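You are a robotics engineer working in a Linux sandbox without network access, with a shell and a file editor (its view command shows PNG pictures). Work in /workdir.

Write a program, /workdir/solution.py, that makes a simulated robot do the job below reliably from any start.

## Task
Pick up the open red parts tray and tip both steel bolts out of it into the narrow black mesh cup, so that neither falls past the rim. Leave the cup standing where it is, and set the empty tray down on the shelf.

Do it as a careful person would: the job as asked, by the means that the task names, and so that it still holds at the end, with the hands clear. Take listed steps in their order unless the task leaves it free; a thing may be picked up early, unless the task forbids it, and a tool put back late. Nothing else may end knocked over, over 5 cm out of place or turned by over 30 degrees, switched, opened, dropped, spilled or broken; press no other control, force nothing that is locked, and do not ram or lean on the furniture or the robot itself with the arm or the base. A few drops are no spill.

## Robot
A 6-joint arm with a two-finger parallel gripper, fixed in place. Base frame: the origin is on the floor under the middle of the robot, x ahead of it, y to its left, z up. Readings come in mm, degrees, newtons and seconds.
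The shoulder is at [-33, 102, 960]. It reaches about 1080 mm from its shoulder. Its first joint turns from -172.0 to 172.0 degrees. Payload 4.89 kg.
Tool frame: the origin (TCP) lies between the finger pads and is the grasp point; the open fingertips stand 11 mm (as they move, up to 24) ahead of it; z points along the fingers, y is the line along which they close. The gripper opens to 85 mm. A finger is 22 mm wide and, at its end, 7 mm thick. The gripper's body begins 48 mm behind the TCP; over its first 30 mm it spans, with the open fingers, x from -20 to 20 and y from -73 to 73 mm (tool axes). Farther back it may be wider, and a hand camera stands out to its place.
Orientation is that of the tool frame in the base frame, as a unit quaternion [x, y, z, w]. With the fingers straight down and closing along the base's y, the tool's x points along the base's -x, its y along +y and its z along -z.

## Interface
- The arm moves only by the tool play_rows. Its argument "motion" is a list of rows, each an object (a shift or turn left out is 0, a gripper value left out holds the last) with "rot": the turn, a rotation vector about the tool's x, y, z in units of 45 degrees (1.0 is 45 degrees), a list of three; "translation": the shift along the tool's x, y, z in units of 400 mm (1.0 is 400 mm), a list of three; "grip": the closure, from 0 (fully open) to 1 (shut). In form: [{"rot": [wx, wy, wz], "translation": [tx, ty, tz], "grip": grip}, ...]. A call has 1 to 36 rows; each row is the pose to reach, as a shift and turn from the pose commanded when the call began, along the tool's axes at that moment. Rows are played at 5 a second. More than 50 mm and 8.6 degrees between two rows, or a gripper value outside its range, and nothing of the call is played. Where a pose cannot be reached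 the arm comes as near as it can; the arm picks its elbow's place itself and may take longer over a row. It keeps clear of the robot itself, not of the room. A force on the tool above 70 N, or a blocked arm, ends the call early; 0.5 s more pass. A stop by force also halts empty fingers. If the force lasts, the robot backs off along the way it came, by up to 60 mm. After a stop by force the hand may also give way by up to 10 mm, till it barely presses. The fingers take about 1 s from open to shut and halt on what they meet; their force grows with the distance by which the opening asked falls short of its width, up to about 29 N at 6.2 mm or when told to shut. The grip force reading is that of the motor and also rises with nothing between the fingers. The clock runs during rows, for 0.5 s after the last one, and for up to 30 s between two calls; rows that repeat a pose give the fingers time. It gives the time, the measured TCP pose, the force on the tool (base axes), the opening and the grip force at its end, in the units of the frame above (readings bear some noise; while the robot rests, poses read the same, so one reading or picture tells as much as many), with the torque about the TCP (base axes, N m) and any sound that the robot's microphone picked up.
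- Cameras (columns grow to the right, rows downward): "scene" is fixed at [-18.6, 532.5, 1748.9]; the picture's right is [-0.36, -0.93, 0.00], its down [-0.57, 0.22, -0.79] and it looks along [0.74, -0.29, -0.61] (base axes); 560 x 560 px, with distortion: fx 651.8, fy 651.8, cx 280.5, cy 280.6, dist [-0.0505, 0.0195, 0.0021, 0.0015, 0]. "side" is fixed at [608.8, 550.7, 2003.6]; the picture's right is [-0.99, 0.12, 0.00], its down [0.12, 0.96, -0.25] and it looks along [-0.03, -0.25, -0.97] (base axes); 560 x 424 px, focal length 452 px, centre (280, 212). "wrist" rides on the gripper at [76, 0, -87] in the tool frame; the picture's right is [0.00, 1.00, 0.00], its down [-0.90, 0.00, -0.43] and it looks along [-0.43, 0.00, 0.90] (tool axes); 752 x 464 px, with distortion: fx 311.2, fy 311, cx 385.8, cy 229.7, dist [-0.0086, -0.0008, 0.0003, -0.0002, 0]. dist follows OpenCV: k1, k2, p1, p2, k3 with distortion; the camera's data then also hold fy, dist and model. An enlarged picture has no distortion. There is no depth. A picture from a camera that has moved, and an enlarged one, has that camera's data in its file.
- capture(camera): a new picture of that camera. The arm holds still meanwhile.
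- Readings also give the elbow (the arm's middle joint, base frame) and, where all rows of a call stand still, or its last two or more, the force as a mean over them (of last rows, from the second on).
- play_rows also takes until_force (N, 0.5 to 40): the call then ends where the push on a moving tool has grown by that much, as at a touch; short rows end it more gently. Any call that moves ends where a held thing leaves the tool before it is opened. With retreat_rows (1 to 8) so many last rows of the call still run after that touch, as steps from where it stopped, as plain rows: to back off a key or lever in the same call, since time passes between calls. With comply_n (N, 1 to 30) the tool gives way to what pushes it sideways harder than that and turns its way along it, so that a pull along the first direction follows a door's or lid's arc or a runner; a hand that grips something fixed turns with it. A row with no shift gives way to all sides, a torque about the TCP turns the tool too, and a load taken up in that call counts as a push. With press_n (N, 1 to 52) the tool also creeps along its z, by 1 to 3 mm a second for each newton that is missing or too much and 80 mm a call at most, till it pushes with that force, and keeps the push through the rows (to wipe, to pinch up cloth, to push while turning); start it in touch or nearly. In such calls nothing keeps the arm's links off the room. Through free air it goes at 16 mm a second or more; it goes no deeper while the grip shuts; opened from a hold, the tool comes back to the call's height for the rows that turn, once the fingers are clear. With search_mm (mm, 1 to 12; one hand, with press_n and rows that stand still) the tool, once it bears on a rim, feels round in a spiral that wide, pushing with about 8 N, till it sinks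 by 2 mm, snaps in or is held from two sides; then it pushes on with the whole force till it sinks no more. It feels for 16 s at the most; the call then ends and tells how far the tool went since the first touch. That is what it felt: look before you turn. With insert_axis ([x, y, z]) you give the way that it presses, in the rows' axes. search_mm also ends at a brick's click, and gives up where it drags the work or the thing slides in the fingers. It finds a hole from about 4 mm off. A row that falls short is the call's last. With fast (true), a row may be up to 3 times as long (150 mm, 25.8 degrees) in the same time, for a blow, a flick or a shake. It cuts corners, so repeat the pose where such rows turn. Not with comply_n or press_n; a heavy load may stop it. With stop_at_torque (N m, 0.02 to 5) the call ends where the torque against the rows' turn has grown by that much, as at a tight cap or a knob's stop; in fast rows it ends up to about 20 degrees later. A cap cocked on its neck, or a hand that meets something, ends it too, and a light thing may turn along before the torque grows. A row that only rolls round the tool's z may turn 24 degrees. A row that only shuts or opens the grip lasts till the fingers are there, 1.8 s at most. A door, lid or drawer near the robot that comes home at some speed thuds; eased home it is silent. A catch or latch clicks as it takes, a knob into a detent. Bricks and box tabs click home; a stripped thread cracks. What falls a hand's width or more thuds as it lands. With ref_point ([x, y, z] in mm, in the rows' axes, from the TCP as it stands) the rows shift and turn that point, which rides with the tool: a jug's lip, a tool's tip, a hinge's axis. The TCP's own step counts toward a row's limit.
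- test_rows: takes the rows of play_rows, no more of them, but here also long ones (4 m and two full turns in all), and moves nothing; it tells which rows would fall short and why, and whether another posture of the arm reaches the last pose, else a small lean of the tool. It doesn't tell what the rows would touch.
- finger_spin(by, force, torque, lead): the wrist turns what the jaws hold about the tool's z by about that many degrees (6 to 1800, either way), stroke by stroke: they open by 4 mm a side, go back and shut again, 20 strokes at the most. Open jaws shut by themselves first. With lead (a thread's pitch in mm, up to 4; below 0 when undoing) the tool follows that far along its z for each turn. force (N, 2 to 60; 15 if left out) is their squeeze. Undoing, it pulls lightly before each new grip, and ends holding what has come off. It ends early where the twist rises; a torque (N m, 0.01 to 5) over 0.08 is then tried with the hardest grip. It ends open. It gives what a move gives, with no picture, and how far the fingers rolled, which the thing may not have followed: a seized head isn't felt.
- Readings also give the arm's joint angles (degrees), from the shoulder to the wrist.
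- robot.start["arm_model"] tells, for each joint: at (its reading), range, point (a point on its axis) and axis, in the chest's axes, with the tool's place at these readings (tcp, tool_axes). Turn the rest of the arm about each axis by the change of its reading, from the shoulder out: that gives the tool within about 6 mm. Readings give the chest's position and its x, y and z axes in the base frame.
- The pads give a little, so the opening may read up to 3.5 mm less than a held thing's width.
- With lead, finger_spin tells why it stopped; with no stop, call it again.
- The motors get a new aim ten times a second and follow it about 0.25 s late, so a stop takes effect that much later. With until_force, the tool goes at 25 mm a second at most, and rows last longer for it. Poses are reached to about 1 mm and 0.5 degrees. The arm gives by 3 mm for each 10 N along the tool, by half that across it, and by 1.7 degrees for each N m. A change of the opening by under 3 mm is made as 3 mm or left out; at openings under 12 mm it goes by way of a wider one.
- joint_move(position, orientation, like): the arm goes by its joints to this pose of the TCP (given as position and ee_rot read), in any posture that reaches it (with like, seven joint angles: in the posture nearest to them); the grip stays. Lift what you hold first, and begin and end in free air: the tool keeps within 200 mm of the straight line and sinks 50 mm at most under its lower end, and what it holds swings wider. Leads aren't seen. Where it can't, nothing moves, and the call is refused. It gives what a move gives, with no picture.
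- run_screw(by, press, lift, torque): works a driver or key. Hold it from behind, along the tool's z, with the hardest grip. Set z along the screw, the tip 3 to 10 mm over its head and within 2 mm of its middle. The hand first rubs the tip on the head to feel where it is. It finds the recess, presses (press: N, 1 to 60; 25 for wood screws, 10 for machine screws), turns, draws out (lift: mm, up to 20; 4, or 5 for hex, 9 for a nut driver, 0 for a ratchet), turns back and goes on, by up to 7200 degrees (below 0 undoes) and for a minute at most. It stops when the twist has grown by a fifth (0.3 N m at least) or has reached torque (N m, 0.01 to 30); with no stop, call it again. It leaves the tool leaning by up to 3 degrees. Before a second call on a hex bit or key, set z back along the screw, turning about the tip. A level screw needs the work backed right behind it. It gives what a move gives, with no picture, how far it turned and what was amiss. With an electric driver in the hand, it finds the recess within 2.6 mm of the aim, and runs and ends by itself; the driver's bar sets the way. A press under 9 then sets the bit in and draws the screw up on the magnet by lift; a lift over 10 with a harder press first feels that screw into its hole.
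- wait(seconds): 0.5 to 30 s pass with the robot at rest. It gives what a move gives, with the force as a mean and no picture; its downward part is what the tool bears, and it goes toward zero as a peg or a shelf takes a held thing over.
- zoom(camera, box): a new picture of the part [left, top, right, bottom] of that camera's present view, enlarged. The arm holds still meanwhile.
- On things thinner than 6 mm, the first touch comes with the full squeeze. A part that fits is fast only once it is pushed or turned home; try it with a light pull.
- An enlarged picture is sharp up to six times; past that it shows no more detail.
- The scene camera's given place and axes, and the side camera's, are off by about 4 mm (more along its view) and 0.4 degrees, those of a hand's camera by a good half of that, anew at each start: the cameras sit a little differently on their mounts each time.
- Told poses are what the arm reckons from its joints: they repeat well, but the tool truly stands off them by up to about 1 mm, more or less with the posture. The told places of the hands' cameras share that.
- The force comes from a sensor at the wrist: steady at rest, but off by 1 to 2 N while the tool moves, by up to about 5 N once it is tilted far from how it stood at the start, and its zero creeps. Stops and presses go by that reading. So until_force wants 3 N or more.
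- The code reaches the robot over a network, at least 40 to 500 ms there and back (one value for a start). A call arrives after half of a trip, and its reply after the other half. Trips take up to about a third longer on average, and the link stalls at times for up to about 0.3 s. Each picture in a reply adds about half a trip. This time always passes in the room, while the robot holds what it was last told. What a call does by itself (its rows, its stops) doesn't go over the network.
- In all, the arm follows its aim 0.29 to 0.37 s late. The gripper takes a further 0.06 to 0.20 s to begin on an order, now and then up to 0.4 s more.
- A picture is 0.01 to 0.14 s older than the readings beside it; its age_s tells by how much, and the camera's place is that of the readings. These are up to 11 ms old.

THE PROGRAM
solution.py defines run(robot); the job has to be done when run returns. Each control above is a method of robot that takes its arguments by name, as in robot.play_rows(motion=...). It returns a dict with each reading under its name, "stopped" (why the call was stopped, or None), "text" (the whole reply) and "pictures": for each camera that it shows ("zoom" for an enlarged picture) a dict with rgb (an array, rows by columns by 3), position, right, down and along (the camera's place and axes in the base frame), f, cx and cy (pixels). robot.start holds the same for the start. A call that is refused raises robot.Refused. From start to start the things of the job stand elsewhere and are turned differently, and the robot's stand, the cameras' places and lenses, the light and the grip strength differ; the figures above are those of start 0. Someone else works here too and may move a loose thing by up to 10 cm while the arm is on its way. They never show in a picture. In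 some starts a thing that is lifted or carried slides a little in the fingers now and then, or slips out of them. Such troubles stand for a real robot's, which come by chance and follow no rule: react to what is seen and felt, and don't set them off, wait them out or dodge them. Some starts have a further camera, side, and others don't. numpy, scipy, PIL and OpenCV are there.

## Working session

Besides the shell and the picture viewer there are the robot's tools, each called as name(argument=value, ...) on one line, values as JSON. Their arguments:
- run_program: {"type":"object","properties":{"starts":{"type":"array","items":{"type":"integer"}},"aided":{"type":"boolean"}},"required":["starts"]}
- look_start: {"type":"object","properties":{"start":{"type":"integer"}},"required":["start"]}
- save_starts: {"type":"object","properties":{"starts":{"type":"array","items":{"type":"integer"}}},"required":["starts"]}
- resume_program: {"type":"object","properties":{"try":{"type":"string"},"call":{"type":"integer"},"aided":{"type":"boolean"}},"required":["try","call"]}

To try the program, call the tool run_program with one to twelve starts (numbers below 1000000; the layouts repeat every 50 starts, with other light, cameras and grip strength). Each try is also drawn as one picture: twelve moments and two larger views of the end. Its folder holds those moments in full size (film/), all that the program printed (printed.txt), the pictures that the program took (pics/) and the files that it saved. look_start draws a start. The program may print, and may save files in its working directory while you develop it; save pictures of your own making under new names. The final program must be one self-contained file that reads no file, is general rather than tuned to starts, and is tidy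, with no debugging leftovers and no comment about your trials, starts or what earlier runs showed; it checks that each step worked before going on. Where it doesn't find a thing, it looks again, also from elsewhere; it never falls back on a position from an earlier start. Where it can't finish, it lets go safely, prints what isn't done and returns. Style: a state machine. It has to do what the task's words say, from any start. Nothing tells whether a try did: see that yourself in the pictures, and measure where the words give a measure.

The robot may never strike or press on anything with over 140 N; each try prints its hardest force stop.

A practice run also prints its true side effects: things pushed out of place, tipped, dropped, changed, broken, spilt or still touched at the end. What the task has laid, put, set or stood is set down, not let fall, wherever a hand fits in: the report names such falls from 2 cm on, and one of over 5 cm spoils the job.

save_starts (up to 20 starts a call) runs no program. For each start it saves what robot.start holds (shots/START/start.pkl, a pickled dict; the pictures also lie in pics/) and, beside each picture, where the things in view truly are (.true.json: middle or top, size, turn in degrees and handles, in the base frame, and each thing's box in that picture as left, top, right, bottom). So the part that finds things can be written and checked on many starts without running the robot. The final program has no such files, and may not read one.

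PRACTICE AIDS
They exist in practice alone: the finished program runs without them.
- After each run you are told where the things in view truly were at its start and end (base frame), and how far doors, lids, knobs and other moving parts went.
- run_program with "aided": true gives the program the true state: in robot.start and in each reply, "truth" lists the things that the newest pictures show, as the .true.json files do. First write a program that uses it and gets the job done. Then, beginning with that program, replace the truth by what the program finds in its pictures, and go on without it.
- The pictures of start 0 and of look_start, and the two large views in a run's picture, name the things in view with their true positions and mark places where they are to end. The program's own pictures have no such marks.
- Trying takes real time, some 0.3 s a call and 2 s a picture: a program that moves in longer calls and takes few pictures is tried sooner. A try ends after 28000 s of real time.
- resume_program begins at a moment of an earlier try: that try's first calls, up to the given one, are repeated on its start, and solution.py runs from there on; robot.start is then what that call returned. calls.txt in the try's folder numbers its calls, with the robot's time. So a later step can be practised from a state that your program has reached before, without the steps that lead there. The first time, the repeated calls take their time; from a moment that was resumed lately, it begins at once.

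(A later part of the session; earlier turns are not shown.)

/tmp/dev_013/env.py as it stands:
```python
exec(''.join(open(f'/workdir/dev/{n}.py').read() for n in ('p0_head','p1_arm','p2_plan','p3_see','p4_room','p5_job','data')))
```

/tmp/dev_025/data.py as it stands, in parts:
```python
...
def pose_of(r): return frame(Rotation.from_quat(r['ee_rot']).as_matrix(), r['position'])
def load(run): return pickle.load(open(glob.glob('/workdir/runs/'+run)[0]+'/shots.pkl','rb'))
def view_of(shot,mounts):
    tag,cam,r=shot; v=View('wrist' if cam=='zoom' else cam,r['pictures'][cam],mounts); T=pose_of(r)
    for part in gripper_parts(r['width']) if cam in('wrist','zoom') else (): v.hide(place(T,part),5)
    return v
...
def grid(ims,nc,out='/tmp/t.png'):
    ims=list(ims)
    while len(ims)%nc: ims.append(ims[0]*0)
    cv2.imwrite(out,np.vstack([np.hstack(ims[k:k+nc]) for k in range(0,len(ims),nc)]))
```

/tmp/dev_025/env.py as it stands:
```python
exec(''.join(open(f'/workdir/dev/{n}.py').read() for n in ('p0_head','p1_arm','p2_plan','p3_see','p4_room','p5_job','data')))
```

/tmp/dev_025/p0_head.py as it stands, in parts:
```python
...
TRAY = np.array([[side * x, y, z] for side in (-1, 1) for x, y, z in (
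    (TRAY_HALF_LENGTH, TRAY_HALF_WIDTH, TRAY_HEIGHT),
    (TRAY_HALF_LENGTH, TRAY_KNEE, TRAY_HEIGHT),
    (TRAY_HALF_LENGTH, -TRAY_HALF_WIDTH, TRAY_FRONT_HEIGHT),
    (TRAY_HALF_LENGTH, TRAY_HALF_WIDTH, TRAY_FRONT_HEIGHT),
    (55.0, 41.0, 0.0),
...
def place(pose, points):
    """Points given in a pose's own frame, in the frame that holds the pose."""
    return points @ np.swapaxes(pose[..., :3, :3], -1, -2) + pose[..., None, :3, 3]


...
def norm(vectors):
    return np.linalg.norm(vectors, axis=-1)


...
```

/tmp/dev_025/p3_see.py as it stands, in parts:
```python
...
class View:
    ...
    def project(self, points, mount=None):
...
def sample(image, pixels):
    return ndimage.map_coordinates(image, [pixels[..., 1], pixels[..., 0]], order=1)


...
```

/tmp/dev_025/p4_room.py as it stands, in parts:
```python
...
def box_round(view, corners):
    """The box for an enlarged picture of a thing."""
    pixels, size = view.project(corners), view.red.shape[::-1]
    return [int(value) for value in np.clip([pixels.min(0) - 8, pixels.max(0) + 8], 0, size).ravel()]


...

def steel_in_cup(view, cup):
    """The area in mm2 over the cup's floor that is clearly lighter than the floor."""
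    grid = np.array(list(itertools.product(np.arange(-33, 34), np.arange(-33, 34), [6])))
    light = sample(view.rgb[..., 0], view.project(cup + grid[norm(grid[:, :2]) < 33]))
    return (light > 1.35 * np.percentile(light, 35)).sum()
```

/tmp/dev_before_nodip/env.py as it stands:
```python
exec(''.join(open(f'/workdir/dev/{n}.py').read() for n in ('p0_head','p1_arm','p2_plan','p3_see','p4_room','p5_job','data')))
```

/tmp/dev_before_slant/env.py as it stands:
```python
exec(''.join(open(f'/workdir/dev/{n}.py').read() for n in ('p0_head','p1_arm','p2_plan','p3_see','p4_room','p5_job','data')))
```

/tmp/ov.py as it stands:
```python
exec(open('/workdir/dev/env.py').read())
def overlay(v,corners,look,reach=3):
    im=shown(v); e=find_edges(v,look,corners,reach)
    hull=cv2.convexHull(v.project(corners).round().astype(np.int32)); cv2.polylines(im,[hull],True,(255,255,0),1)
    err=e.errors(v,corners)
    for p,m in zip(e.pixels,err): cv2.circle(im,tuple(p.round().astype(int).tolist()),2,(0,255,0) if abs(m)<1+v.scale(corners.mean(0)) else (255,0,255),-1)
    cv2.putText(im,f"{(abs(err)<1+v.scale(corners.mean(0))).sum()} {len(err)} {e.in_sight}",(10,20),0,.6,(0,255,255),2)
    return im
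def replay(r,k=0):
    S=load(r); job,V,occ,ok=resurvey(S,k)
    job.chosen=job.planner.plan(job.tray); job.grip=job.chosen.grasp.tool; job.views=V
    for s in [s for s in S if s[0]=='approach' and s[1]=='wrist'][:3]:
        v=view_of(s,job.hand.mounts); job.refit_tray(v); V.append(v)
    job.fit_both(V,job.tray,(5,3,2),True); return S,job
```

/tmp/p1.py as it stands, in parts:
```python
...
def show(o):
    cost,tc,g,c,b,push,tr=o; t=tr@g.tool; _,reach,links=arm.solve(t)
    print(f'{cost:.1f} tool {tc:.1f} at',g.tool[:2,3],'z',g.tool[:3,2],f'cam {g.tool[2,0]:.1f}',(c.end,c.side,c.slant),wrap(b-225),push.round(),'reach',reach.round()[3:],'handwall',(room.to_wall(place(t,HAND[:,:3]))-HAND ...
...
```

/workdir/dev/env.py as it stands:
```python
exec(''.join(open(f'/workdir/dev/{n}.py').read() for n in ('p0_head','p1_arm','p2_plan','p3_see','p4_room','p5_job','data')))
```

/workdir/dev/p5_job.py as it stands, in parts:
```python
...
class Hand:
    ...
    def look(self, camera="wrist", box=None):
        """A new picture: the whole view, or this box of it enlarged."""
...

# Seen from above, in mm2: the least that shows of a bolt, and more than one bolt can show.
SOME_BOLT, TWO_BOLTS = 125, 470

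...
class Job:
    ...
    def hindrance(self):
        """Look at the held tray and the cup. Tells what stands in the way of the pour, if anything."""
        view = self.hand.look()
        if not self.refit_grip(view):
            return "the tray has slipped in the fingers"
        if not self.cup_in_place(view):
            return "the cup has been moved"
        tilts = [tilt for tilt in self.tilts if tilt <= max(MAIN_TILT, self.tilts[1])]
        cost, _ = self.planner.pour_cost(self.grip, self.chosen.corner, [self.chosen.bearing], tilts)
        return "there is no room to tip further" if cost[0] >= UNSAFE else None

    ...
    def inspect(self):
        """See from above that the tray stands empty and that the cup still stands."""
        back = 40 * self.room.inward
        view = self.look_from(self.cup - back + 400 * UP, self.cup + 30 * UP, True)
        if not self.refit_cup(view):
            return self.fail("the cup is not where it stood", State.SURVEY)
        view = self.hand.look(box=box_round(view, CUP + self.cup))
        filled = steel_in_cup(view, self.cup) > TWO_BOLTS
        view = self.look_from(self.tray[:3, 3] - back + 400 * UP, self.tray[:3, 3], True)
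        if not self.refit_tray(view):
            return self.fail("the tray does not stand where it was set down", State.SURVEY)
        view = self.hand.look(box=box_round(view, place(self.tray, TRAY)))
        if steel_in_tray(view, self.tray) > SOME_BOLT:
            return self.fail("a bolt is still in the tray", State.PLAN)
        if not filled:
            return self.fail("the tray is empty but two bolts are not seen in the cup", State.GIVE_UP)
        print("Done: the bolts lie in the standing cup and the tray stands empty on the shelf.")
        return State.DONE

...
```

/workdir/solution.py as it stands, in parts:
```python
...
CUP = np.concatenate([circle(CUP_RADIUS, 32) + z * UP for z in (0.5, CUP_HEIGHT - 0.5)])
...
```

```bash
cd /workdir; cat dev/data.py | head -60; cat dev/p3_see.py
```

```text
import pickle,glob,time,sys,types
np.set_printoptions(suppress=True,linewidth=200,precision=1)
def pose_of(r): return frame(Rotation.from_quat(r['ee_rot']).as_matrix(), r['position'])
def load(run): return pickle.load(open(glob.glob('/workdir/runs/'+run)[0]+'/shots.pkl','rb'))
def view_of(shot,mounts):
    tag,cam,r=shot; v=View('wrist' if cam=='zoom' else cam,r['pictures'][cam],mounts); T=pose_of(r)
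    for part in gripper_parts(r['width']) if cam in('wrist','zoom') else (): v.hide(place(T,part),5)
    return v
def fake(S):
    job=Job(types.SimpleNamespace(start=S[0][2])); return job
def resurvey(S,k=0):
    job=fake(S); V=[view_of(s,job.hand.mounts) for s in S if s[0]=='survey'][6*k:6*k+6]
    ok=job.locate(V,918+np.arange(-32,33,8)); job.room=find_shelf(V[::-1],np.array([job.tray[:3,3],job.cup]))
    occ=find_clutter(V,job.room,[place(job.tray,TRAY),CUP+job.cup]); job.room.fill(occ); return job,V,occ,ok
def heightmap(job,occ,text):
    room=job.room; H=np.where(occ.any(-1),occ.shape[2]-occ[...,::-1].argmax(-1),0)*6
    im=cv2.applyColorMap(np.uint8(np.clip(H.T[::-1]/260*255,0,255)),cv2.COLORMAP_TURBO); im=cv2.resize(im,None,fx=3,fy=3,interpolation=0)
    for c in (place(job.tray,TRAY),CUP+job.cup):
        u=((c@room.axes.T-room.corner)/6*3)[:,:2]; u[:,1]=im.shape[0]-u[:,1]; cv2.polylines(im,[cv2.convexHull(u.astype(np.int32))],True,(255,255,255))
    cv2.putText(im,text,(560,180),0,.5,(255,255,255)); return cv2.resize(im,(699,192))
def shown(v):
    im=np.uint8(np.clip(v.rgb[...,::-1]-4,0,255)).copy(); im[...,0]=np.where(v.clear>0,im[...,0],im[...,0]//2+60); return im
def grid(ims,nc,out='/tmp/t.png'):
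    ims=list(ims)
    while len(ims)%nc: ims.append(ims[0]*0)
    cv2.imwrite(out,np.vstack([np.hstack(ims[k:k+nc]) for k in range(0,len(ims),nc)]))


# ---------------------------------------------------------------- seeing

CUP = np.concatenate([circle(CUP_RADIUS, 32) + z * UP for z in (0.5, CUP_HEIGHT - 0.5)])

# For the "red" tray and the "dark" cup: by how many mm an outline may miss, and the corners
# between which the thing is open, so that its outline there is no edge.
TOLERANCE = {"red": 1.0, "dark": 2.2}
OPEN_SPAN = {"red": np.flatnonzero(TRAY[:, 1] == TRAY_KNEE), "dark": []}

# How far each camera may sit off its told pose: a shift and a rotation vector.
MOUNT_ERROR = {"wrist": np.array([2.5, 2.5, 4, 0.25, 0.25, 0.25]),
               "scene": np.array([4, 4, 8, 0.4, 0.4, 0.4]),
               "side": np.array([4, 4, 8, 0.4, 0.4, 0.4])}


class View:
    """A picture, with maps of where it is red, dark and not hidden, and its camera.

    mounts holds, for each camera, the estimate of how far it sits off its told pose.
    """

    def __init__(self, camera, picture, mounts):
        self.camera, self.mounts = camera, mounts
        self.told = frame(np.array([picture[k] for k in ("right", "down", "along")]).T,
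                          picture["position"])
        self.focal = np.array([picture["f"], picture.get("fy", picture["f"])])
        self.centre = np.array([picture["cx"], picture["cy"]])
        self.lens = np.array(picture.get("dist", np.zeros(5)), float)
        self.rgb = cv2.GaussianBlur(picture["rgb"].astype(np.float32), (0, 0), 0.7) + 4
        red, green = self.rgb[..., 0], self.rgb[..., 1]
        self.red = np.clip(((red - green) / (red + green) - 0.17) / 0.2, 0, 1)
        self.dark = np.clip(np.log(np.percentile(red, 85) / red) / 1.3, 0, 1) * (1 - self.red)
        self.clear = np.ones_like(red)

    def pose(self, mount=None):
        return self.told @ nudge(self.mounts[self.camera] if mount is None else mount)

    def project(self, points, mount=None):
        pose = self.pose(mount)
        local = (points - pose[:3, 3]) @ pose[:3, :3]
        x, y = np.moveaxis(np.clip(local[..., :2] / np.maximum(local[..., 2:], 1), -4, 4), -1, 0)
        k1, k2, p1, p2, k3 = self.lens
        r2 = np.minimum(x * x + y * y, 2.5)
        gain = 1 + r2 * (k1 + r2 * (k2 + r2 * k3))
        bent = np.stack([x * gain + 2 * p1 * x * y + p2 * (r2 + 2 * x * x),
                         y * gain + 2 * p2 * x * y + p1 * (r2 + 2 * y * y)], -1)
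        return bent * self.focal + self.centre

    def on_plane(self, pixels, height):
        """Where the rays through these pixels meet a level plane."""
        flat = np.float64((pixels - self.centre) / self.focal).reshape(-1, 1, 2)
        flat = cv2.undistortPoints(flat, np.eye(3), self.lens)[:, 0]
        pose = self.pose()
        rays = np.c_[flat, np.ones(len(flat))] @ pose[:3, :3].T
        return pose[:3, 3] + rays * (height - pose[2, 3]) / np.minimum(rays[:, 2:], -0.05)

    def scale(self, points):
        """Pixels per mm at these points."""
        return self.focal[0] / np.maximum((points - self.told[:3, 3]) @ self.told[:3, 2], 30)

    def outline(self, corners, grow):
        """A map of what a convex thing covers, grown by so many pixels."""
        covered = np.zeros_like(self.clear)
        hull = cv2.convexHull(self.project(corners).round().astype(np.int32))
        return cv2.polylines(cv2.fillConvexPoly(covered, hull, 1), [hull], True, 1, 2 * grow + 1)

    def hide(self, corners, grow):
        """Mark what lies behind a convex thing as not seen."""
        self.clear *= 1 - self.outline(corners, grow)


def sample(image, pixels):
    return ndimage.map_coordinates(image, [pixels[..., 1], pixels[..., 0]], order=1)


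def outline_contrast(view, image, things, margin):
    """How much higher a map is just inside than just outside the outlines of convex things.

    Also gives the part of each outline that is in sight.
    """
    pixels = view.project(things)
    extreme = (pixels @ circle(1, 20)[:, :2].T).argmax(-2)
    hull = np.take_along_axis(pixels, extreme[..., None], -2)
    edge = np.roll(hull, -1, -2) - hull
    length = norm(edge)[..., None]
    out = edge[..., ::-1] * [1, -1] / np.maximum(length, 1e-6)
    out = (out * margin * view.scale(things.mean(-2))[..., None, None])[..., None, :]
    points = hull[..., None, :] + np.array([[0.25], [0.75]]) * edge[..., None, :]
    weight = length * sample(view.clear, points + out)
    contrast = sample(image, points - out) - sample(image, points + out)
    seen = weight.sum((-1, -2))
    return (contrast * weight).sum((-1, -2)) / (seen + 1e-6), seen / (2 * length.sum((-1, -2)) + 1e-6)


def tray_score(view, trays):
    """How well trays at these poses explain a picture. Bright lettering speaks against one."""
    contrast, seen = outline_contrast(view, view.red, place(trays, TRAY), 5)
    grid = np.array(list(itertools.product(np.linspace(-40, 40, 9), np.linspace(-22, 22, 5), [42])))
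    pale = np.clip(1 - view.red - 2.5 * view.dark, 0, 1) * view.clear
    lettering = sample(pale, view.project(place(trays, grid))).mean(-1)
    return (contrast - 2.5 * lettering) * np.minimum(seen / 0.7, 1)


def cup_score(view, cups):
    """How well cups at these places explain a picture: dark foot, dark rim, bright round them."""
    def darkness(points):
        pixels = view.project(cups[..., None, :] + points)
        weight = sample(view.clear, pixels)
        return (sample(view.dark, pixels) * weight).sum(-1) / (weight.sum(-1) + 1e-6)

    low, high = 4 * UP, (CUP_HEIGHT - 3) * UP
    foot = darkness(np.r_[circle(33, 16), circle(15, 6)] + low) - darkness(circle(48, 24) + low)
    rim = darkness(circle(38, 24) + high) - darkness(circle(47, 24) + high)
    outline, seen = outline_contrast(view, view.dark, cups[..., None, :] + CUP[::2] * [1.04, 1.04, 1], 4)
    return (foot + rim + outline) / 2 * np.minimum(seen / 0.7, 1)


def blobs(view, image, height, radii, spacing, count):
    """Grid points of a level plane where a map is high within one radius and low at a wider one."""
    pixels = np.argwhere((image > 0.6) & (view.clear > 0))[:, ::-1]
    if not len(pixels):
        return np.zeros((0, 3))
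    points = view.on_plane(pixels, height)
    points = points[(norm(points[:, :2]) < 1300) & (abs(points[:, 2] - height) < 1)]
    cells = np.unique((points[:, :2] / spacing).round() @ [1, 1j]) * spacing
    points = np.stack([cells.real, cells.imag, np.full(len(cells), height)], -1)
    inner, outer = (sample(image, view.project(points[:, None] + circle(radius, 10))).mean(-1)
                    for radius in radii)
    return points[np.argsort(outer - inner)[:count]]


def guess_cup(views, levels):
    """The likeliest place of the cup, sought in the last picture and rated in all, and its score."""
    cups = np.concatenate([blobs(views[-1], views[-1].dark, level + 4, (28, 55), 4, 600) - 4 * UP
                           for level in levels])
    if not len(cups):
        return None, 0.0
    scores = np.mean([cup_score(view, cups) for view in views], 0)
    return cups[scores.argmax()], scores.max()


def guess_tray(views, level):
    """The likeliest pose of the tray, sought in the last picture and rated in all, and its score."""
    places = blobs(views[-1], views[-1].red, level + 30, (30, 85), 6, 300) - 30 * UP
    if not len(places):
        return None, 0.0
    trays = frame(turn(2, np.arange(0, 360, 10.0))[:, None], places).reshape(-1, 4, 4)
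    trays = trays[np.argsort(-tray_score(views[-1], trays))[:1000]]
    scores = np.mean([tray_score(view, trays) for view in views], 0)
    return trays[scores.argmax()], scores.max()


@dataclass
class Edges:
    """Points of a thing's outline, each a blend of two corners, and where a picture has them."""
    ends: np.ndarray
    blend: np.ndarray
    pixels: np.ndarray
    normals: np.ndarray
    in_sight: int

    def errors(self, view, corners, mount=None):
        points = corners[self.ends[:, 0]] * (1 - self.blend) + corners[self.ends[:, 1]] * self.blend
        return ((view.project(points, mount) - self.pixels) * self.normals).sum(-1)


def find_edges(view, look, corners, reach):
    """Seek the outline of the "red" or the "dark" thing within so many mm of where it is expected."""
    pixels, scale = view.project(corners), view.scale(corners.mean(0))
    hull = cv2.convexHull(np.float32(pixels), returnPoints=False)[:, 0]
    ends = np.stack([hull, np.roll(hull, -1)], 1)
    walked = np.r_[0, np.cumsum(norm(pixels[ends[:, 1]] - pixels[ends[:, 0]]))] / scale
    side, blend = np.divmod(np.interp(np.arange(0, walked[-1], 3), walked, np.arange(len(walked))), 1)
    ends, blend = ends[side.astype(int)], blend[:, None]
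    base = view.project(corners[ends[:, 0]] * (1 - blend) + corners[ends[:, 1]] * blend)
    along = pixels[ends[:, 1]] - pixels[ends[:, 0]]
    normals = along[:, ::-1] * [1, -1] / np.maximum(norm(along), 1e-6)[:, None]
    half, width = int(2 * reach * scale) + 2, int(np.clip(3 * scale, 4, 10))
    offsets = np.arange(-half - width, half + width + 1) / 2
    line = base[:, None] + offsets[:, None] * normals[:, None]
    clear = ndimage.minimum_filter1d(sample(view.clear, line), 2 * width + 1)[:, width:-width] > 0.99
    clear[np.isin(ends, OPEN_SPAN[look]).all(-1)] = False
    kernel = np.r_[np.ones(width), 0, -np.ones(width)] / width
    contrast = ndimage.correlate1d(sample(getattr(view, look), line), kernel)[:, width:-width] * clear
    best = (contrast * (1 - 0.3 * (offsets[width:-width] * 2 / half) ** 2)).argmax(-1)
    colours = np.stack([sample(view.rgb[..., k], line) for k in range(3)], -1)
    window = best[:, None] + np.arange(2 * width + 1)
    steepness = np.take_along_axis(norm(np.gradient(colours, axis=1)), window, 1) ** 3 + 1e-6
    found = (steepness * offsets[window]).sum(-1) / steepness.sum(-1)
    good = (contrast.max(-1) > 0.2) & clear[:, half]
    return Edges(ends[good], blend[good], (base + found[:, None] * normals)[good], normals[good],
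                 clear[:, half].sum())


def fit_outlines(views, model, start, spread, reaches, calibrate=False):
    """Fit the values of a model, which gives the corners of the "red" and the "dark" thing.

    Gives the values and, for each thing and view, how many points of its outline agree with
    the picture and how many are in sight. To calibrate is to fit the cameras' mounts as well.
    """
    mounts, count = views[0].mounts, len(start)
    cameras = sorted({view.camera for view in views}) if calibrate else []
    prior = np.concatenate([start] + [np.zeros(6) for _ in cameras])
    spread = np.concatenate([spread] + [MOUNT_ERROR[camera] for camera in cameras])
    values = np.concatenate([start] + [mounts[camera] for camera in cameras])

    def errors(values, edges):
        things, tried = model(values[:count]), dict(zip(cameras, values[count:].reshape(-1, 6)))
        return {look: [found.errors(view, things[look], tried.get(view.camera))
                       for view, found in zip(views, edges[look])] for look in things}

    def residuals(values, edges, noise):
        misses = np.concatenate([miss / size for look, misses in errors(values, edges).items()
                                 for miss, size in zip(misses, noise[look])])
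        return np.r_[0.5 * np.sign(misses) * np.sqrt(np.log1p(misses ** 2)), (values - prior) / spread]

    for reach in reaches:
        things = model(values[:count])
        edges = {look: [find_edges(view, look, corners, reach) for view in views]
                 for look, corners in things.items()}
        scales = {look: np.array([view.scale(corners.mean(0)) for view in views])
                  for look, corners in things.items()}
        noise = {look: np.hypot(0.8, scale * max(0.8, reach / 4)) for look, scale in scales.items()}
        values = least_squares(residuals, values, x_scale=spread, max_nfev=25, args=(edges, noise)).x
        mounts.update(zip(cameras, values[count:].reshape(-1, 6)))
    return values[:count], {
        look: np.array([[(abs(miss) < 1 + TOLERANCE[look] * scale).sum(), found.in_sight]
                        for scale, miss, found in zip(scales[look], misses, edges[look])])
        for look, misses in errors(values, edges).items()}


def agrees(counts, part=0.6):
    """Whether enough of an outline is in sight, and whether that lies where it is expected."""
    return (counts[..., 1] >= 20) & (counts[..., 0] >= part * counts[..., 1])


def track(view, look, model, spread, reach, part=0.6):
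    """The small change that brings a model's outline onto a picture, or None if there is none.

    A wide search has to do clearly better than a narrow one.
    """
    fits = []
    for reaches, bonus in (((5, 3, 2), 1.1), ((reach, reach / 2, 5, 3, 2), 1.0)):
        change, counts = fit_outlines([view], lambda values: {look: model(values)},
                                      np.zeros(len(spread)), np.array(spread, float), reaches)
        if agrees(counts[look][0], part):
            fits.append((bonus * counts[look][0, 0], change))
    return max(fits, key=lambda fit: fit[0])[1] if fits else None
```

```bash
cd /workdir; cat > /tmp/a.py <<'E'
exec(open('/tmp/ov.py').read())
S,job=replay('028_start75')
A=[s for s in S if s[0]=='aim' and s[1]=='wrist']
ims=[]
for s in A[-2:]:
    v=view_of(s,job.hand.mounts); T=pose_of(s[2])@np.linalg.inv(job.grip)
    ims.append(cv2.resize(overlay(v,place(T,TRAY),'red',4),(600,370)))
for r in ('028_start123','028_start73'):
    S=load(r); Z=[s for s in S if s[1]=='zoom']; im=Z[-2][2]['pictures']['zoom']['rgb'][...,::-1]; im=cv2.resize(im,(370,370)); ims.append(np.pad(im,((0,0),(0,230),(0,0))))
grid(ims,2)
E
python3 /tmp/a.py
```

```text
(no output)
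```

View /tmp/t.png

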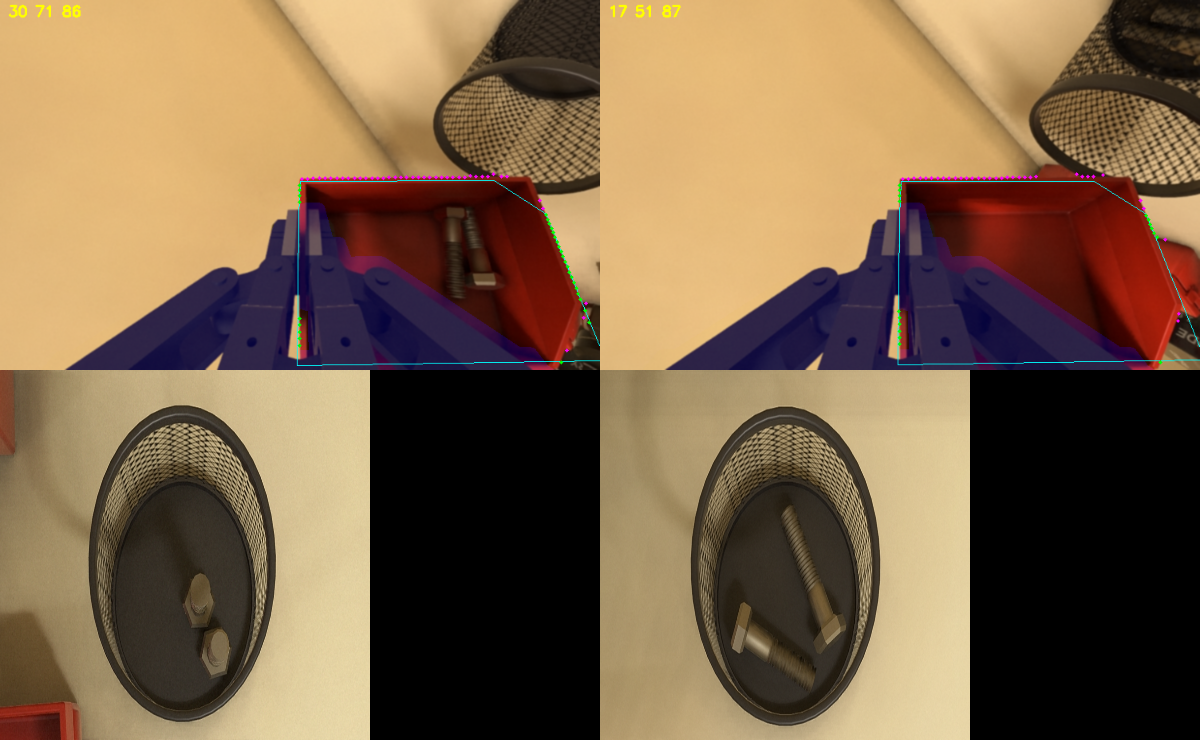

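```bash
cd /workdir; grep -H "refit_grip wrist False" runs/*/log.txt | cut -c1-120; python3 - <<'E'
import glob,re,numpy as np
v=[]
for f in sorted(glob.glob('/workdir/runs/02*/log.txt')+glob.glob('/workdir/runs/01[5-9]*/log.txt')):
    for l in open(f):
        m=re.match(r'\s+refit_grip wrist True \[\[(\d+), (\d+)\]\]',l)
        if m: v.append((int(m[1])/max(1,int(m[2])),f.split('/')[-2],l.strip()))
v.sort(); print(len(v)); print(np.percentile([x[0] for x in v],[1,5,25,50,75]))
for x in v[:14]: print(round(x[0],2),x[1],x[2][16:])
E
sed -n 1,109p dev/p0_head.py
```

```text
runs/015_start63/log.txt:   refit_grip wrist False [[90, 92]] [ 12.3   0.7 -21.9   0.8   0.3  -0.7]
runs/015_start63/log.txt:   refit_grip wrist False [[91, 92]] [ 12.8   0.8 -22.    0.8   0.1  -0.9]
runs/017_start153/log.txt:   refit_grip wrist False [[75, 75]] [ 10.2  -0.9 -20.    0.9   1.1  -0.1]
runs/017_start153/log.txt:   refit_grip wrist False [[75, 75]] [ 10.4  -0.9 -20.    1.    0.9  -0.2]
runs/017_start161/log.txt:   refit_grip wrist False [[66, 66]] [ 16.4  -0.1 -15.8   0.6   1.2   0.5]
runs/017_start161/log.txt:   refit_grip wrist False [[65, 65]] [ 16.7  -0.  -16.    0.6   0.9   0.5]
runs/017_start163/log.txt:   refit_grip wrist False [[91, 93]] [  8.3   1.1 -18.9   0.7   1.   -0.1]
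runs/017_start163/log.txt:   refit_grip wrist False [[90, 93]] [  8.7   1.5 -18.9   0.9   0.8  -0.1]
runs/023_start264/log.txt:   refit_grip wrist False [[89, 91]] [ 12.4   0.3  -9.9  -0.7 -14.   -0.7]
runs/023_start362/log.txt:   refit_grip wrist False [[88, 89]] [ 17.3   0.3 -14.4   1.7 -12.2   0.6]
runs/024_start550/log.txt:   refit_grip wrist False [[80, 81]] [ 14.7  -1.1 -15.3  -0.7   0.4  -0.6]
runs/024_start550/log.txt:   refit_grip wrist False [[80, 81]] [ 14.9  -1.5 -15.4  -0.8   0.3  -0.8]
runs/024_start550/log.txt:   refit_grip wrist False [[79, 80]] [ 16.6  -1.  -16.3  -0.7   0.3  -0.6]
runs/024_start550/log.txt:   refit_grip wrist False [[79, 80]] [ 16.7  -1.4 -16.3  -0.8   0.2  -0.7]
runs/024_start550/log.txt:   refit_grip wrist False [[80, 81]] [ 17.4  -1.1 -16.2  -1.    0.3  -0.1]
runs/024_start550/log.txt:   refit_grip wrist False [[80, 81]] [ 17.9  -1.6 -16.1  -1.1  -0.   -0.1]
runs/024_start550/log.txt:   refit_grip wrist False [[82, 83]] [ 13.8  -1.2 -13.6  -0.7   0.5  -0.4]
runs/024_start550/log.txt:   refit_grip wrist False [[82, 83]] [ 14.2  -1.7 -13.5  -0.8   0.2  -0.5]
runs/024_start562/log.txt:   refit_grip wrist False [[28, 66]] [-0.  0.  0.  0.  0.  0.]
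runs/024_start562/log.txt:   refit_grip wrist False [[28, 66]] [-0.  0.  0.  0.  0.  0.]
runs/024_start562/log.txt:   refit_grip wrist False [[29, 66]] [-0.  0.  0.  0.  0.  0.]
runs/025_start411/log.txt:   refit_grip wrist False [[56, 59]] [ 17.   -1.6 -15.7   1.    0.5   0.6]
runs/028_start75/log.txt:   refit_grip wrist False [[47, 90]] [-0.8 -0.4 -1.6 -0.7 -0.4  0.3]
819
[0.70390419 0.88888889 0.94917334 0.98888889 1.        ]
0.62 016_start113  True [[54, 87]] [ 3.7  1.3 -1.1 -0.  -2.8 -0.4]
0.62 016_start113  True [[54, 87]] [ 3.8  1.1 -1.  -0.  -3.1 -0.3]
0.62 016_start113  True [[54, 87]] [ 3.9  1.5 -1.3  0.  -3.  -0.5]
0.62 016_start113  True [[54, 87]] [ 4.4  0.9 -0.7  0.  -3.1 -0.3]
0.67 016_start113  True [[60, 90]] [ 1.3  0.6 -0.5 -0.1  0.3 -0.3]
0.68 015_start55  True [[62, 91]] [ 7.2 -0.3  1.7  0.8  0.2 -0.3]
0.7 028_start75  True [[60, 86]] [-1.2  0.8 -1.3 -0.4 -1.5  0.1]
0.7 016_start113  True [[61, 87]] [ 3.5  1.3 -1.1 -0.  -2.7 -0.4]
0.7 028_start75  True [[59, 84]] [-0.8  0.4 -1.  -0.9 -1.8  0.1]
0.71 028_start23  True [[59, 83]] [ 0.4 -0.1 -1.3  0.8 -0.3 -0.1]
0.72 028_start75  True [[63, 88]] [-0.6  0.3 -0.7 -0.6 -1.   0.2]
0.72 028_start73  True [[58, 81]] [-1.2 -1.1 -0.8  0.6 -0.9 -0.1]
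0.72 028_start75  True [[62, 86]] [-2.   0.7 -0.4 -0.9 -0.5 -0.1]
0.72 028_start75  True [[65, 90]] [-0.3  0.1 -0.9 -0.7 -1.1  0.2]
"""Tip two bolts out of a red parts tray into a mesh cup, then set the tray down.

Lengths are in mm and angles in degrees. Poses are 4 x 4 matrices in the base frame.
The tray's own frame has its origin under the middle of its floor, x along its length,
y toward its high back wall and z up.

The class Job, at the end, is the state machine. The parts before it give it the arm's
kinematics, a planner for grasp, carry and pour, and the fitting of outlines to pictures.
"""
import itertools
from collections import Counter
from dataclasses import dataclass
from enum import Enum

import cv2
import numpy as np
from scipy import ndimage
from scipy.optimize import least_squares
from scipy.spatial.transform import Rotation

# The things of the job.
TRAY_HALF_LENGTH, TRAY_HALF_WIDTH, TRAY_HEIGHT = 57.5, 42.4, 52.4
TRAY_FRONT_HEIGHT, TRAY_KNEE, TRAY_WALL = 29.5, -14.7, 2.5
TRAY = np.array([[side * x, y, z] for side in (-1, 1) for x, y, z in (
    (TRAY_HALF_LENGTH, TRAY_HALF_WIDTH, TRAY_HEIGHT),
    (TRAY_HALF_LENGTH, TRAY_KNEE, TRAY_HEIGHT),
    (TRAY_HALF_LENGTH, -TRAY_HALF_WIDTH, TRAY_FRONT_HEIGHT),
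    (TRAY_HALF_LENGTH, TRAY_HALF_WIDTH, TRAY_FRONT_HEIGHT),
    (55.0, 41.0, 0.0),
    (55.0, -40.7, 0.0))])
CUP_RADIUS, CUP_HEIGHT = 40.0, 98.0
UP = np.array([0.0, 0.0, 1.0])


# ---------------------------------------------------------------- geometry

def turn(axis, degrees):
    """Rotation matrices about the x, y or z axis (0, 1, 2), for any array of angles."""
    angle = np.radians(np.asarray(degrees, float))
    i, j = (axis + 1) % 3, (axis + 2) % 3
    matrix = np.zeros(angle.shape + (3, 3))
    matrix[..., axis, axis] = 1
    matrix[..., i, i] = matrix[..., j, j] = np.cos(angle)
    matrix[..., j, i], matrix[..., i, j] = np.sin(angle), -np.sin(angle)
    return matrix


def frame(rotation, position):
    rotation, position = np.asarray(rotation, float), np.asarray(position, float)
    pose = np.zeros(np.broadcast_shapes(rotation.shape[:-2], position.shape[:-1]) + (4, 4))
    pose[..., :3, :3], pose[..., :3, 3], pose[..., 3, 3] = rotation, position, 1
    return pose


def shifted(pose, by):
    return frame(pose[..., :3, :3], pose[..., :3, 3] + by)


def place(pose, points):
    """Points given in a pose's own frame, in the frame that holds the pose."""
    return points @ np.swapaxes(pose[..., :3, :3], -1, -2) + pose[..., None, :3, 3]


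def nudge(change):
    """The pose for a shift (first three values) and a rotation vector (last three)."""
    return frame(Rotation.from_rotvec(change[3:], degrees=True).as_matrix(), change[:3])


def difference(start, end):
    """Shift and rotation vector from one pose to another, along the first one's axes."""
    step = np.linalg.inv(start) @ end
    return np.r_[step[:3, 3], Rotation.from_matrix(step[:3, :3]).as_rotvec(degrees=True)]


def heading(pose):
    return np.degrees(np.arctan2(pose[..., 1, 0], pose[..., 0, 0]))


def lowest(trays):
    """The height of the lowest corner of trays at these poses."""
    return place(trays, TRAY)[..., 2].min(-1)


def wrap(degrees):
    return (degrees + 180) % 360 - 180


def norm(vectors):
    return np.linalg.norm(vectors, axis=-1)


def circle(radius, count):
    angle = np.arange(count) * 2 * np.pi / count
    return radius * np.stack([np.cos(angle), np.sin(angle), 0 * angle], 1)


def subdivide(poses, step, angle):
    """The path through the poses, without the first, in steps of at most that size."""
    def steps(start, end):
        change = difference(start, end)
        return max(norm(change[:3]) / step, norm(change[3:]) / angle, 1e-3)

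    path = [poses[0]]
    for end, after in zip(poses[1:], [*poses[2:], None]):
        start = path[-1]
        if after is None or steps(start, end) + steps(end, after) > 1:
            count = int(np.ceil(steps(start, end)))
            path += [start @ nudge(difference(start, end) * (k + 1) / count) for k in range(count)]
    return path[1:]
```

```bash
cd /workdir; cat > /tmp/b.py <<'E'
exec(open('/tmp/ov.py').read())
import re
ims=[]
for d in sorted(glob.glob('/workdir/runs/02[3-8]*')):
    try: S=load(d.split('/')[-1])
    except Exception: continue
    Z=[s for s in S if s[1]=='zoom']
    if len(Z)<2: continue
    L=open(d+'/log.txt').read(); cup=np.array(re.findall(r'cup \[([^]]*)\]',L)[-1].split(),float)
    m=re.findall(r'mount \[([^]]*)\]',L)[-1]; mounts={'wrist':np.array(m.split(),float)}
    v=view_of(Z[-2],mounts)
    grid_=np.stack(np.meshgrid(np.arange(-33,34),np.arange(-33,34),[6]),-1)[:,:,0]
    floor=norm(grid_[...,:2])<33
    light=sample(v.rgb[...,0],v.project(cup+grid_))
    steel=floor&(light>1.35*np.percentile(light[floor],35))
    lab,n=ndimage.label(steel); a=np.sort(np.bincount(lab.ravel())[1:])[::-1]
    print(d.split('/')[-1],steel.sum(),a[:4],end=' | ')
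E
python3 /tmp/b.py
```

```text
023_start256 547 [281 264   1   1] | 023_start261 714 [366 346   1   1] | 023_start262 724 [383 226  31  19] | 023_start264 595 [299 292   2   2] | 023_start266 730 [527 202   1] | 023_start300 691 [351 340] | 023_start312 733 [402 331] | 023_start350 566 [332 234] | 023_start362 693 [411 254  28] | 023_start400 635 [371 264] | 023_start412 865 [772  70  11   2] | 023_start450 757 [387 369   1] | 024_start306 764 [376 336  33   6] | 024_start311 728 [565 105  45   1] | 024_start356 798 [351 348  98   1] | 024_start406 786 [357 246 110  68] | 024_start462 878 [400 389  83   3] | 024_start500 691 [360 331] | 024_start512 703 [397 306] | 024_start550 757 [558 105  91   1] | 024_start562 391 [294  38  18   9] | 024_start600 620 [354 266] | 024_start612 758 [437 318   2   1] | 024_start650 729 [388 340   1] | 025_start304 772 [340 316 115   1] | 025_start307 683 [359 324] | 025_start316 603 [417  97  89] | 025_start361 663 [350 312   1] | 025_start411 772 [397 374   1] | 025_start456 520 [261 174  80   2] | 025_start662 685 [488  90  83   6] | 025_start700 509 [325 184] | 025_start712 802 [514 129 108  29] | 025_start750 579 [306 272   1] | 025_start762 708 [633  22  10   7] | 025_start800 720 [524 195   1] | 026_start1000 778 [390 387   1] | 026_start461 643 [342 288   4   1] | 026_start511 727 [428 203  94   1] | 026_start812 758 [391 367] | 026_start850 624 [375 249] | 026_start862 735 [375 252  66  32] | 026_start900 719 [365 354] | 026_start912 534 [351 183] | 026_start950 734 [734] | 026_start962 743 [387 356] | 028_start123 385 [193 192] | 028_start23 769 [385 384] | 028_start70 659 [352 306   1] | 028_start73 725 [390 335] | 028_start74 730 [446 282   1   1] | 028_start75 602 [317 285] | 028_start77 758 [356 220 121  59] | 028_start80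 795 [407 307  58  17] | 
```

```bash
cd /workdir; cat /tmp/ed.py; python3 - <<'E'
p='/workdir/dev/p4_room.py'; s=open(p).read()
i=s.index('def steel_in_cup')
s=s[:i]+'''def steel_in_cup(view, cup):
    """The areas in mm2 of the patches over the cup's floor that are clearly lighter than the floor."""
    grid = np.stack(np.meshgrid(np.arange(-33, 34), np.arange(-33, 34), [6]), -1)[:, :, 0]
    floor = norm(grid[..., :2]) < 33
    light = sample(view.rgb[..., 0], view.project(cup + grid))
    patches, _ = ndimage.label(floor & (light > 1.35 * np.percentile(light[floor], 35)))
    return np.bincount(patches.ravel())[1:]
'''
open(p,'w').write(s)
p='/workdir/dev/p5_job.py'; s=open(p).read()
def sub(a,b):
    global s
    assert s.count(a)==1,a
    s=s.replace(a,b)
sub('''# Seen from above, in mm2: the least that shows of a bolt, and more than one bolt can show.
SOME_BOLT, TWO_BOLTS = 125, 470''','''# Seen from above, in mm2: part of a bolt, a bolt that stands on its head, and more than one bolt.
SOME_BOLT, UPRIGHT_BOLT, TWO_BOLTS = 125, 150, 470''')
sub('''        view = self.hand.look(box=box_round(view, CUP + self.cup))
        filled = steel_in_cup(view, self.cup) > TWO_BOLTS
''','''        patches = steel_in_cup(self.hand.look(box=box_round(view, CUP + self.cup)), self.cup)
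        filled = patches.sum() > TWO_BOLTS or (patches > UPRIGHT_BOLT).sum() > 1
''')
sub('"the tray has slipped in the fingers"','"the tray is not seen in its place in the fingers"')
open(p,'w').write(s)
E
./build.sh; cat > /tmp/b.py <<'E'
exec(open('/tmp/ov.py').read())
import re
for r in ('028_start123','024_start562','025_start700','028_start73'):
    S=load(r); Z=[s for s in S if s[1]=='zoom']
    L=open('/workdir/runs/'+r+'/log.txt').read(); cup=np.array(re.findall(r'cup \[([^]]*)\]',L)[-1].split(),float)
    mounts={'wrist':np.array(re.findall(r'mount \[([^]]*)\]',L)[-1].split(),float)}
    p=steel_in_cup(view_of(Z[-2],mounts),cup); print(r,p.sum(),p.sum() > TWO_BOLTS or (p > UPRIGHT_BOLT).sum() > 1)
E
python3 /tmp/b.py; awk '{ if (length($0)>m) m=length($0) } END {print m}' solution.py; grep -n "pickle\|open(\|Probe" solution.py; wc -l solution.py; python3 -m pyflakes solution.py 2>&1 | head
```

```text
def sub(f,a,b):
    s=open(f).read(); assert s.count(a)==1,(f,a,s.count(a)); open(f,'w').write(s.replace(a,b))
def between(f,a,b,new):
    s=open(f).read(); i=s.index(a); j=s.index(b,i) if b else len(s); open(f,'w').write(s[:i]+new+s[j:])
J='/workdir/dev/p5_job.py'; P='/workdir/dev/p2_plan.py'; SEE='/workdir/dev/p3_see.py'; R='/workdir/dev/p4_room.py'; A='/workdir/dev/p1_arm.py'; H='/workdir/dev/p0_head.py'
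028_start123 385 True
024_start562 391 False
025_start700 509 True
028_start73 725 True
107
1264 solution.py
python3.13: No module named pyflakes
```

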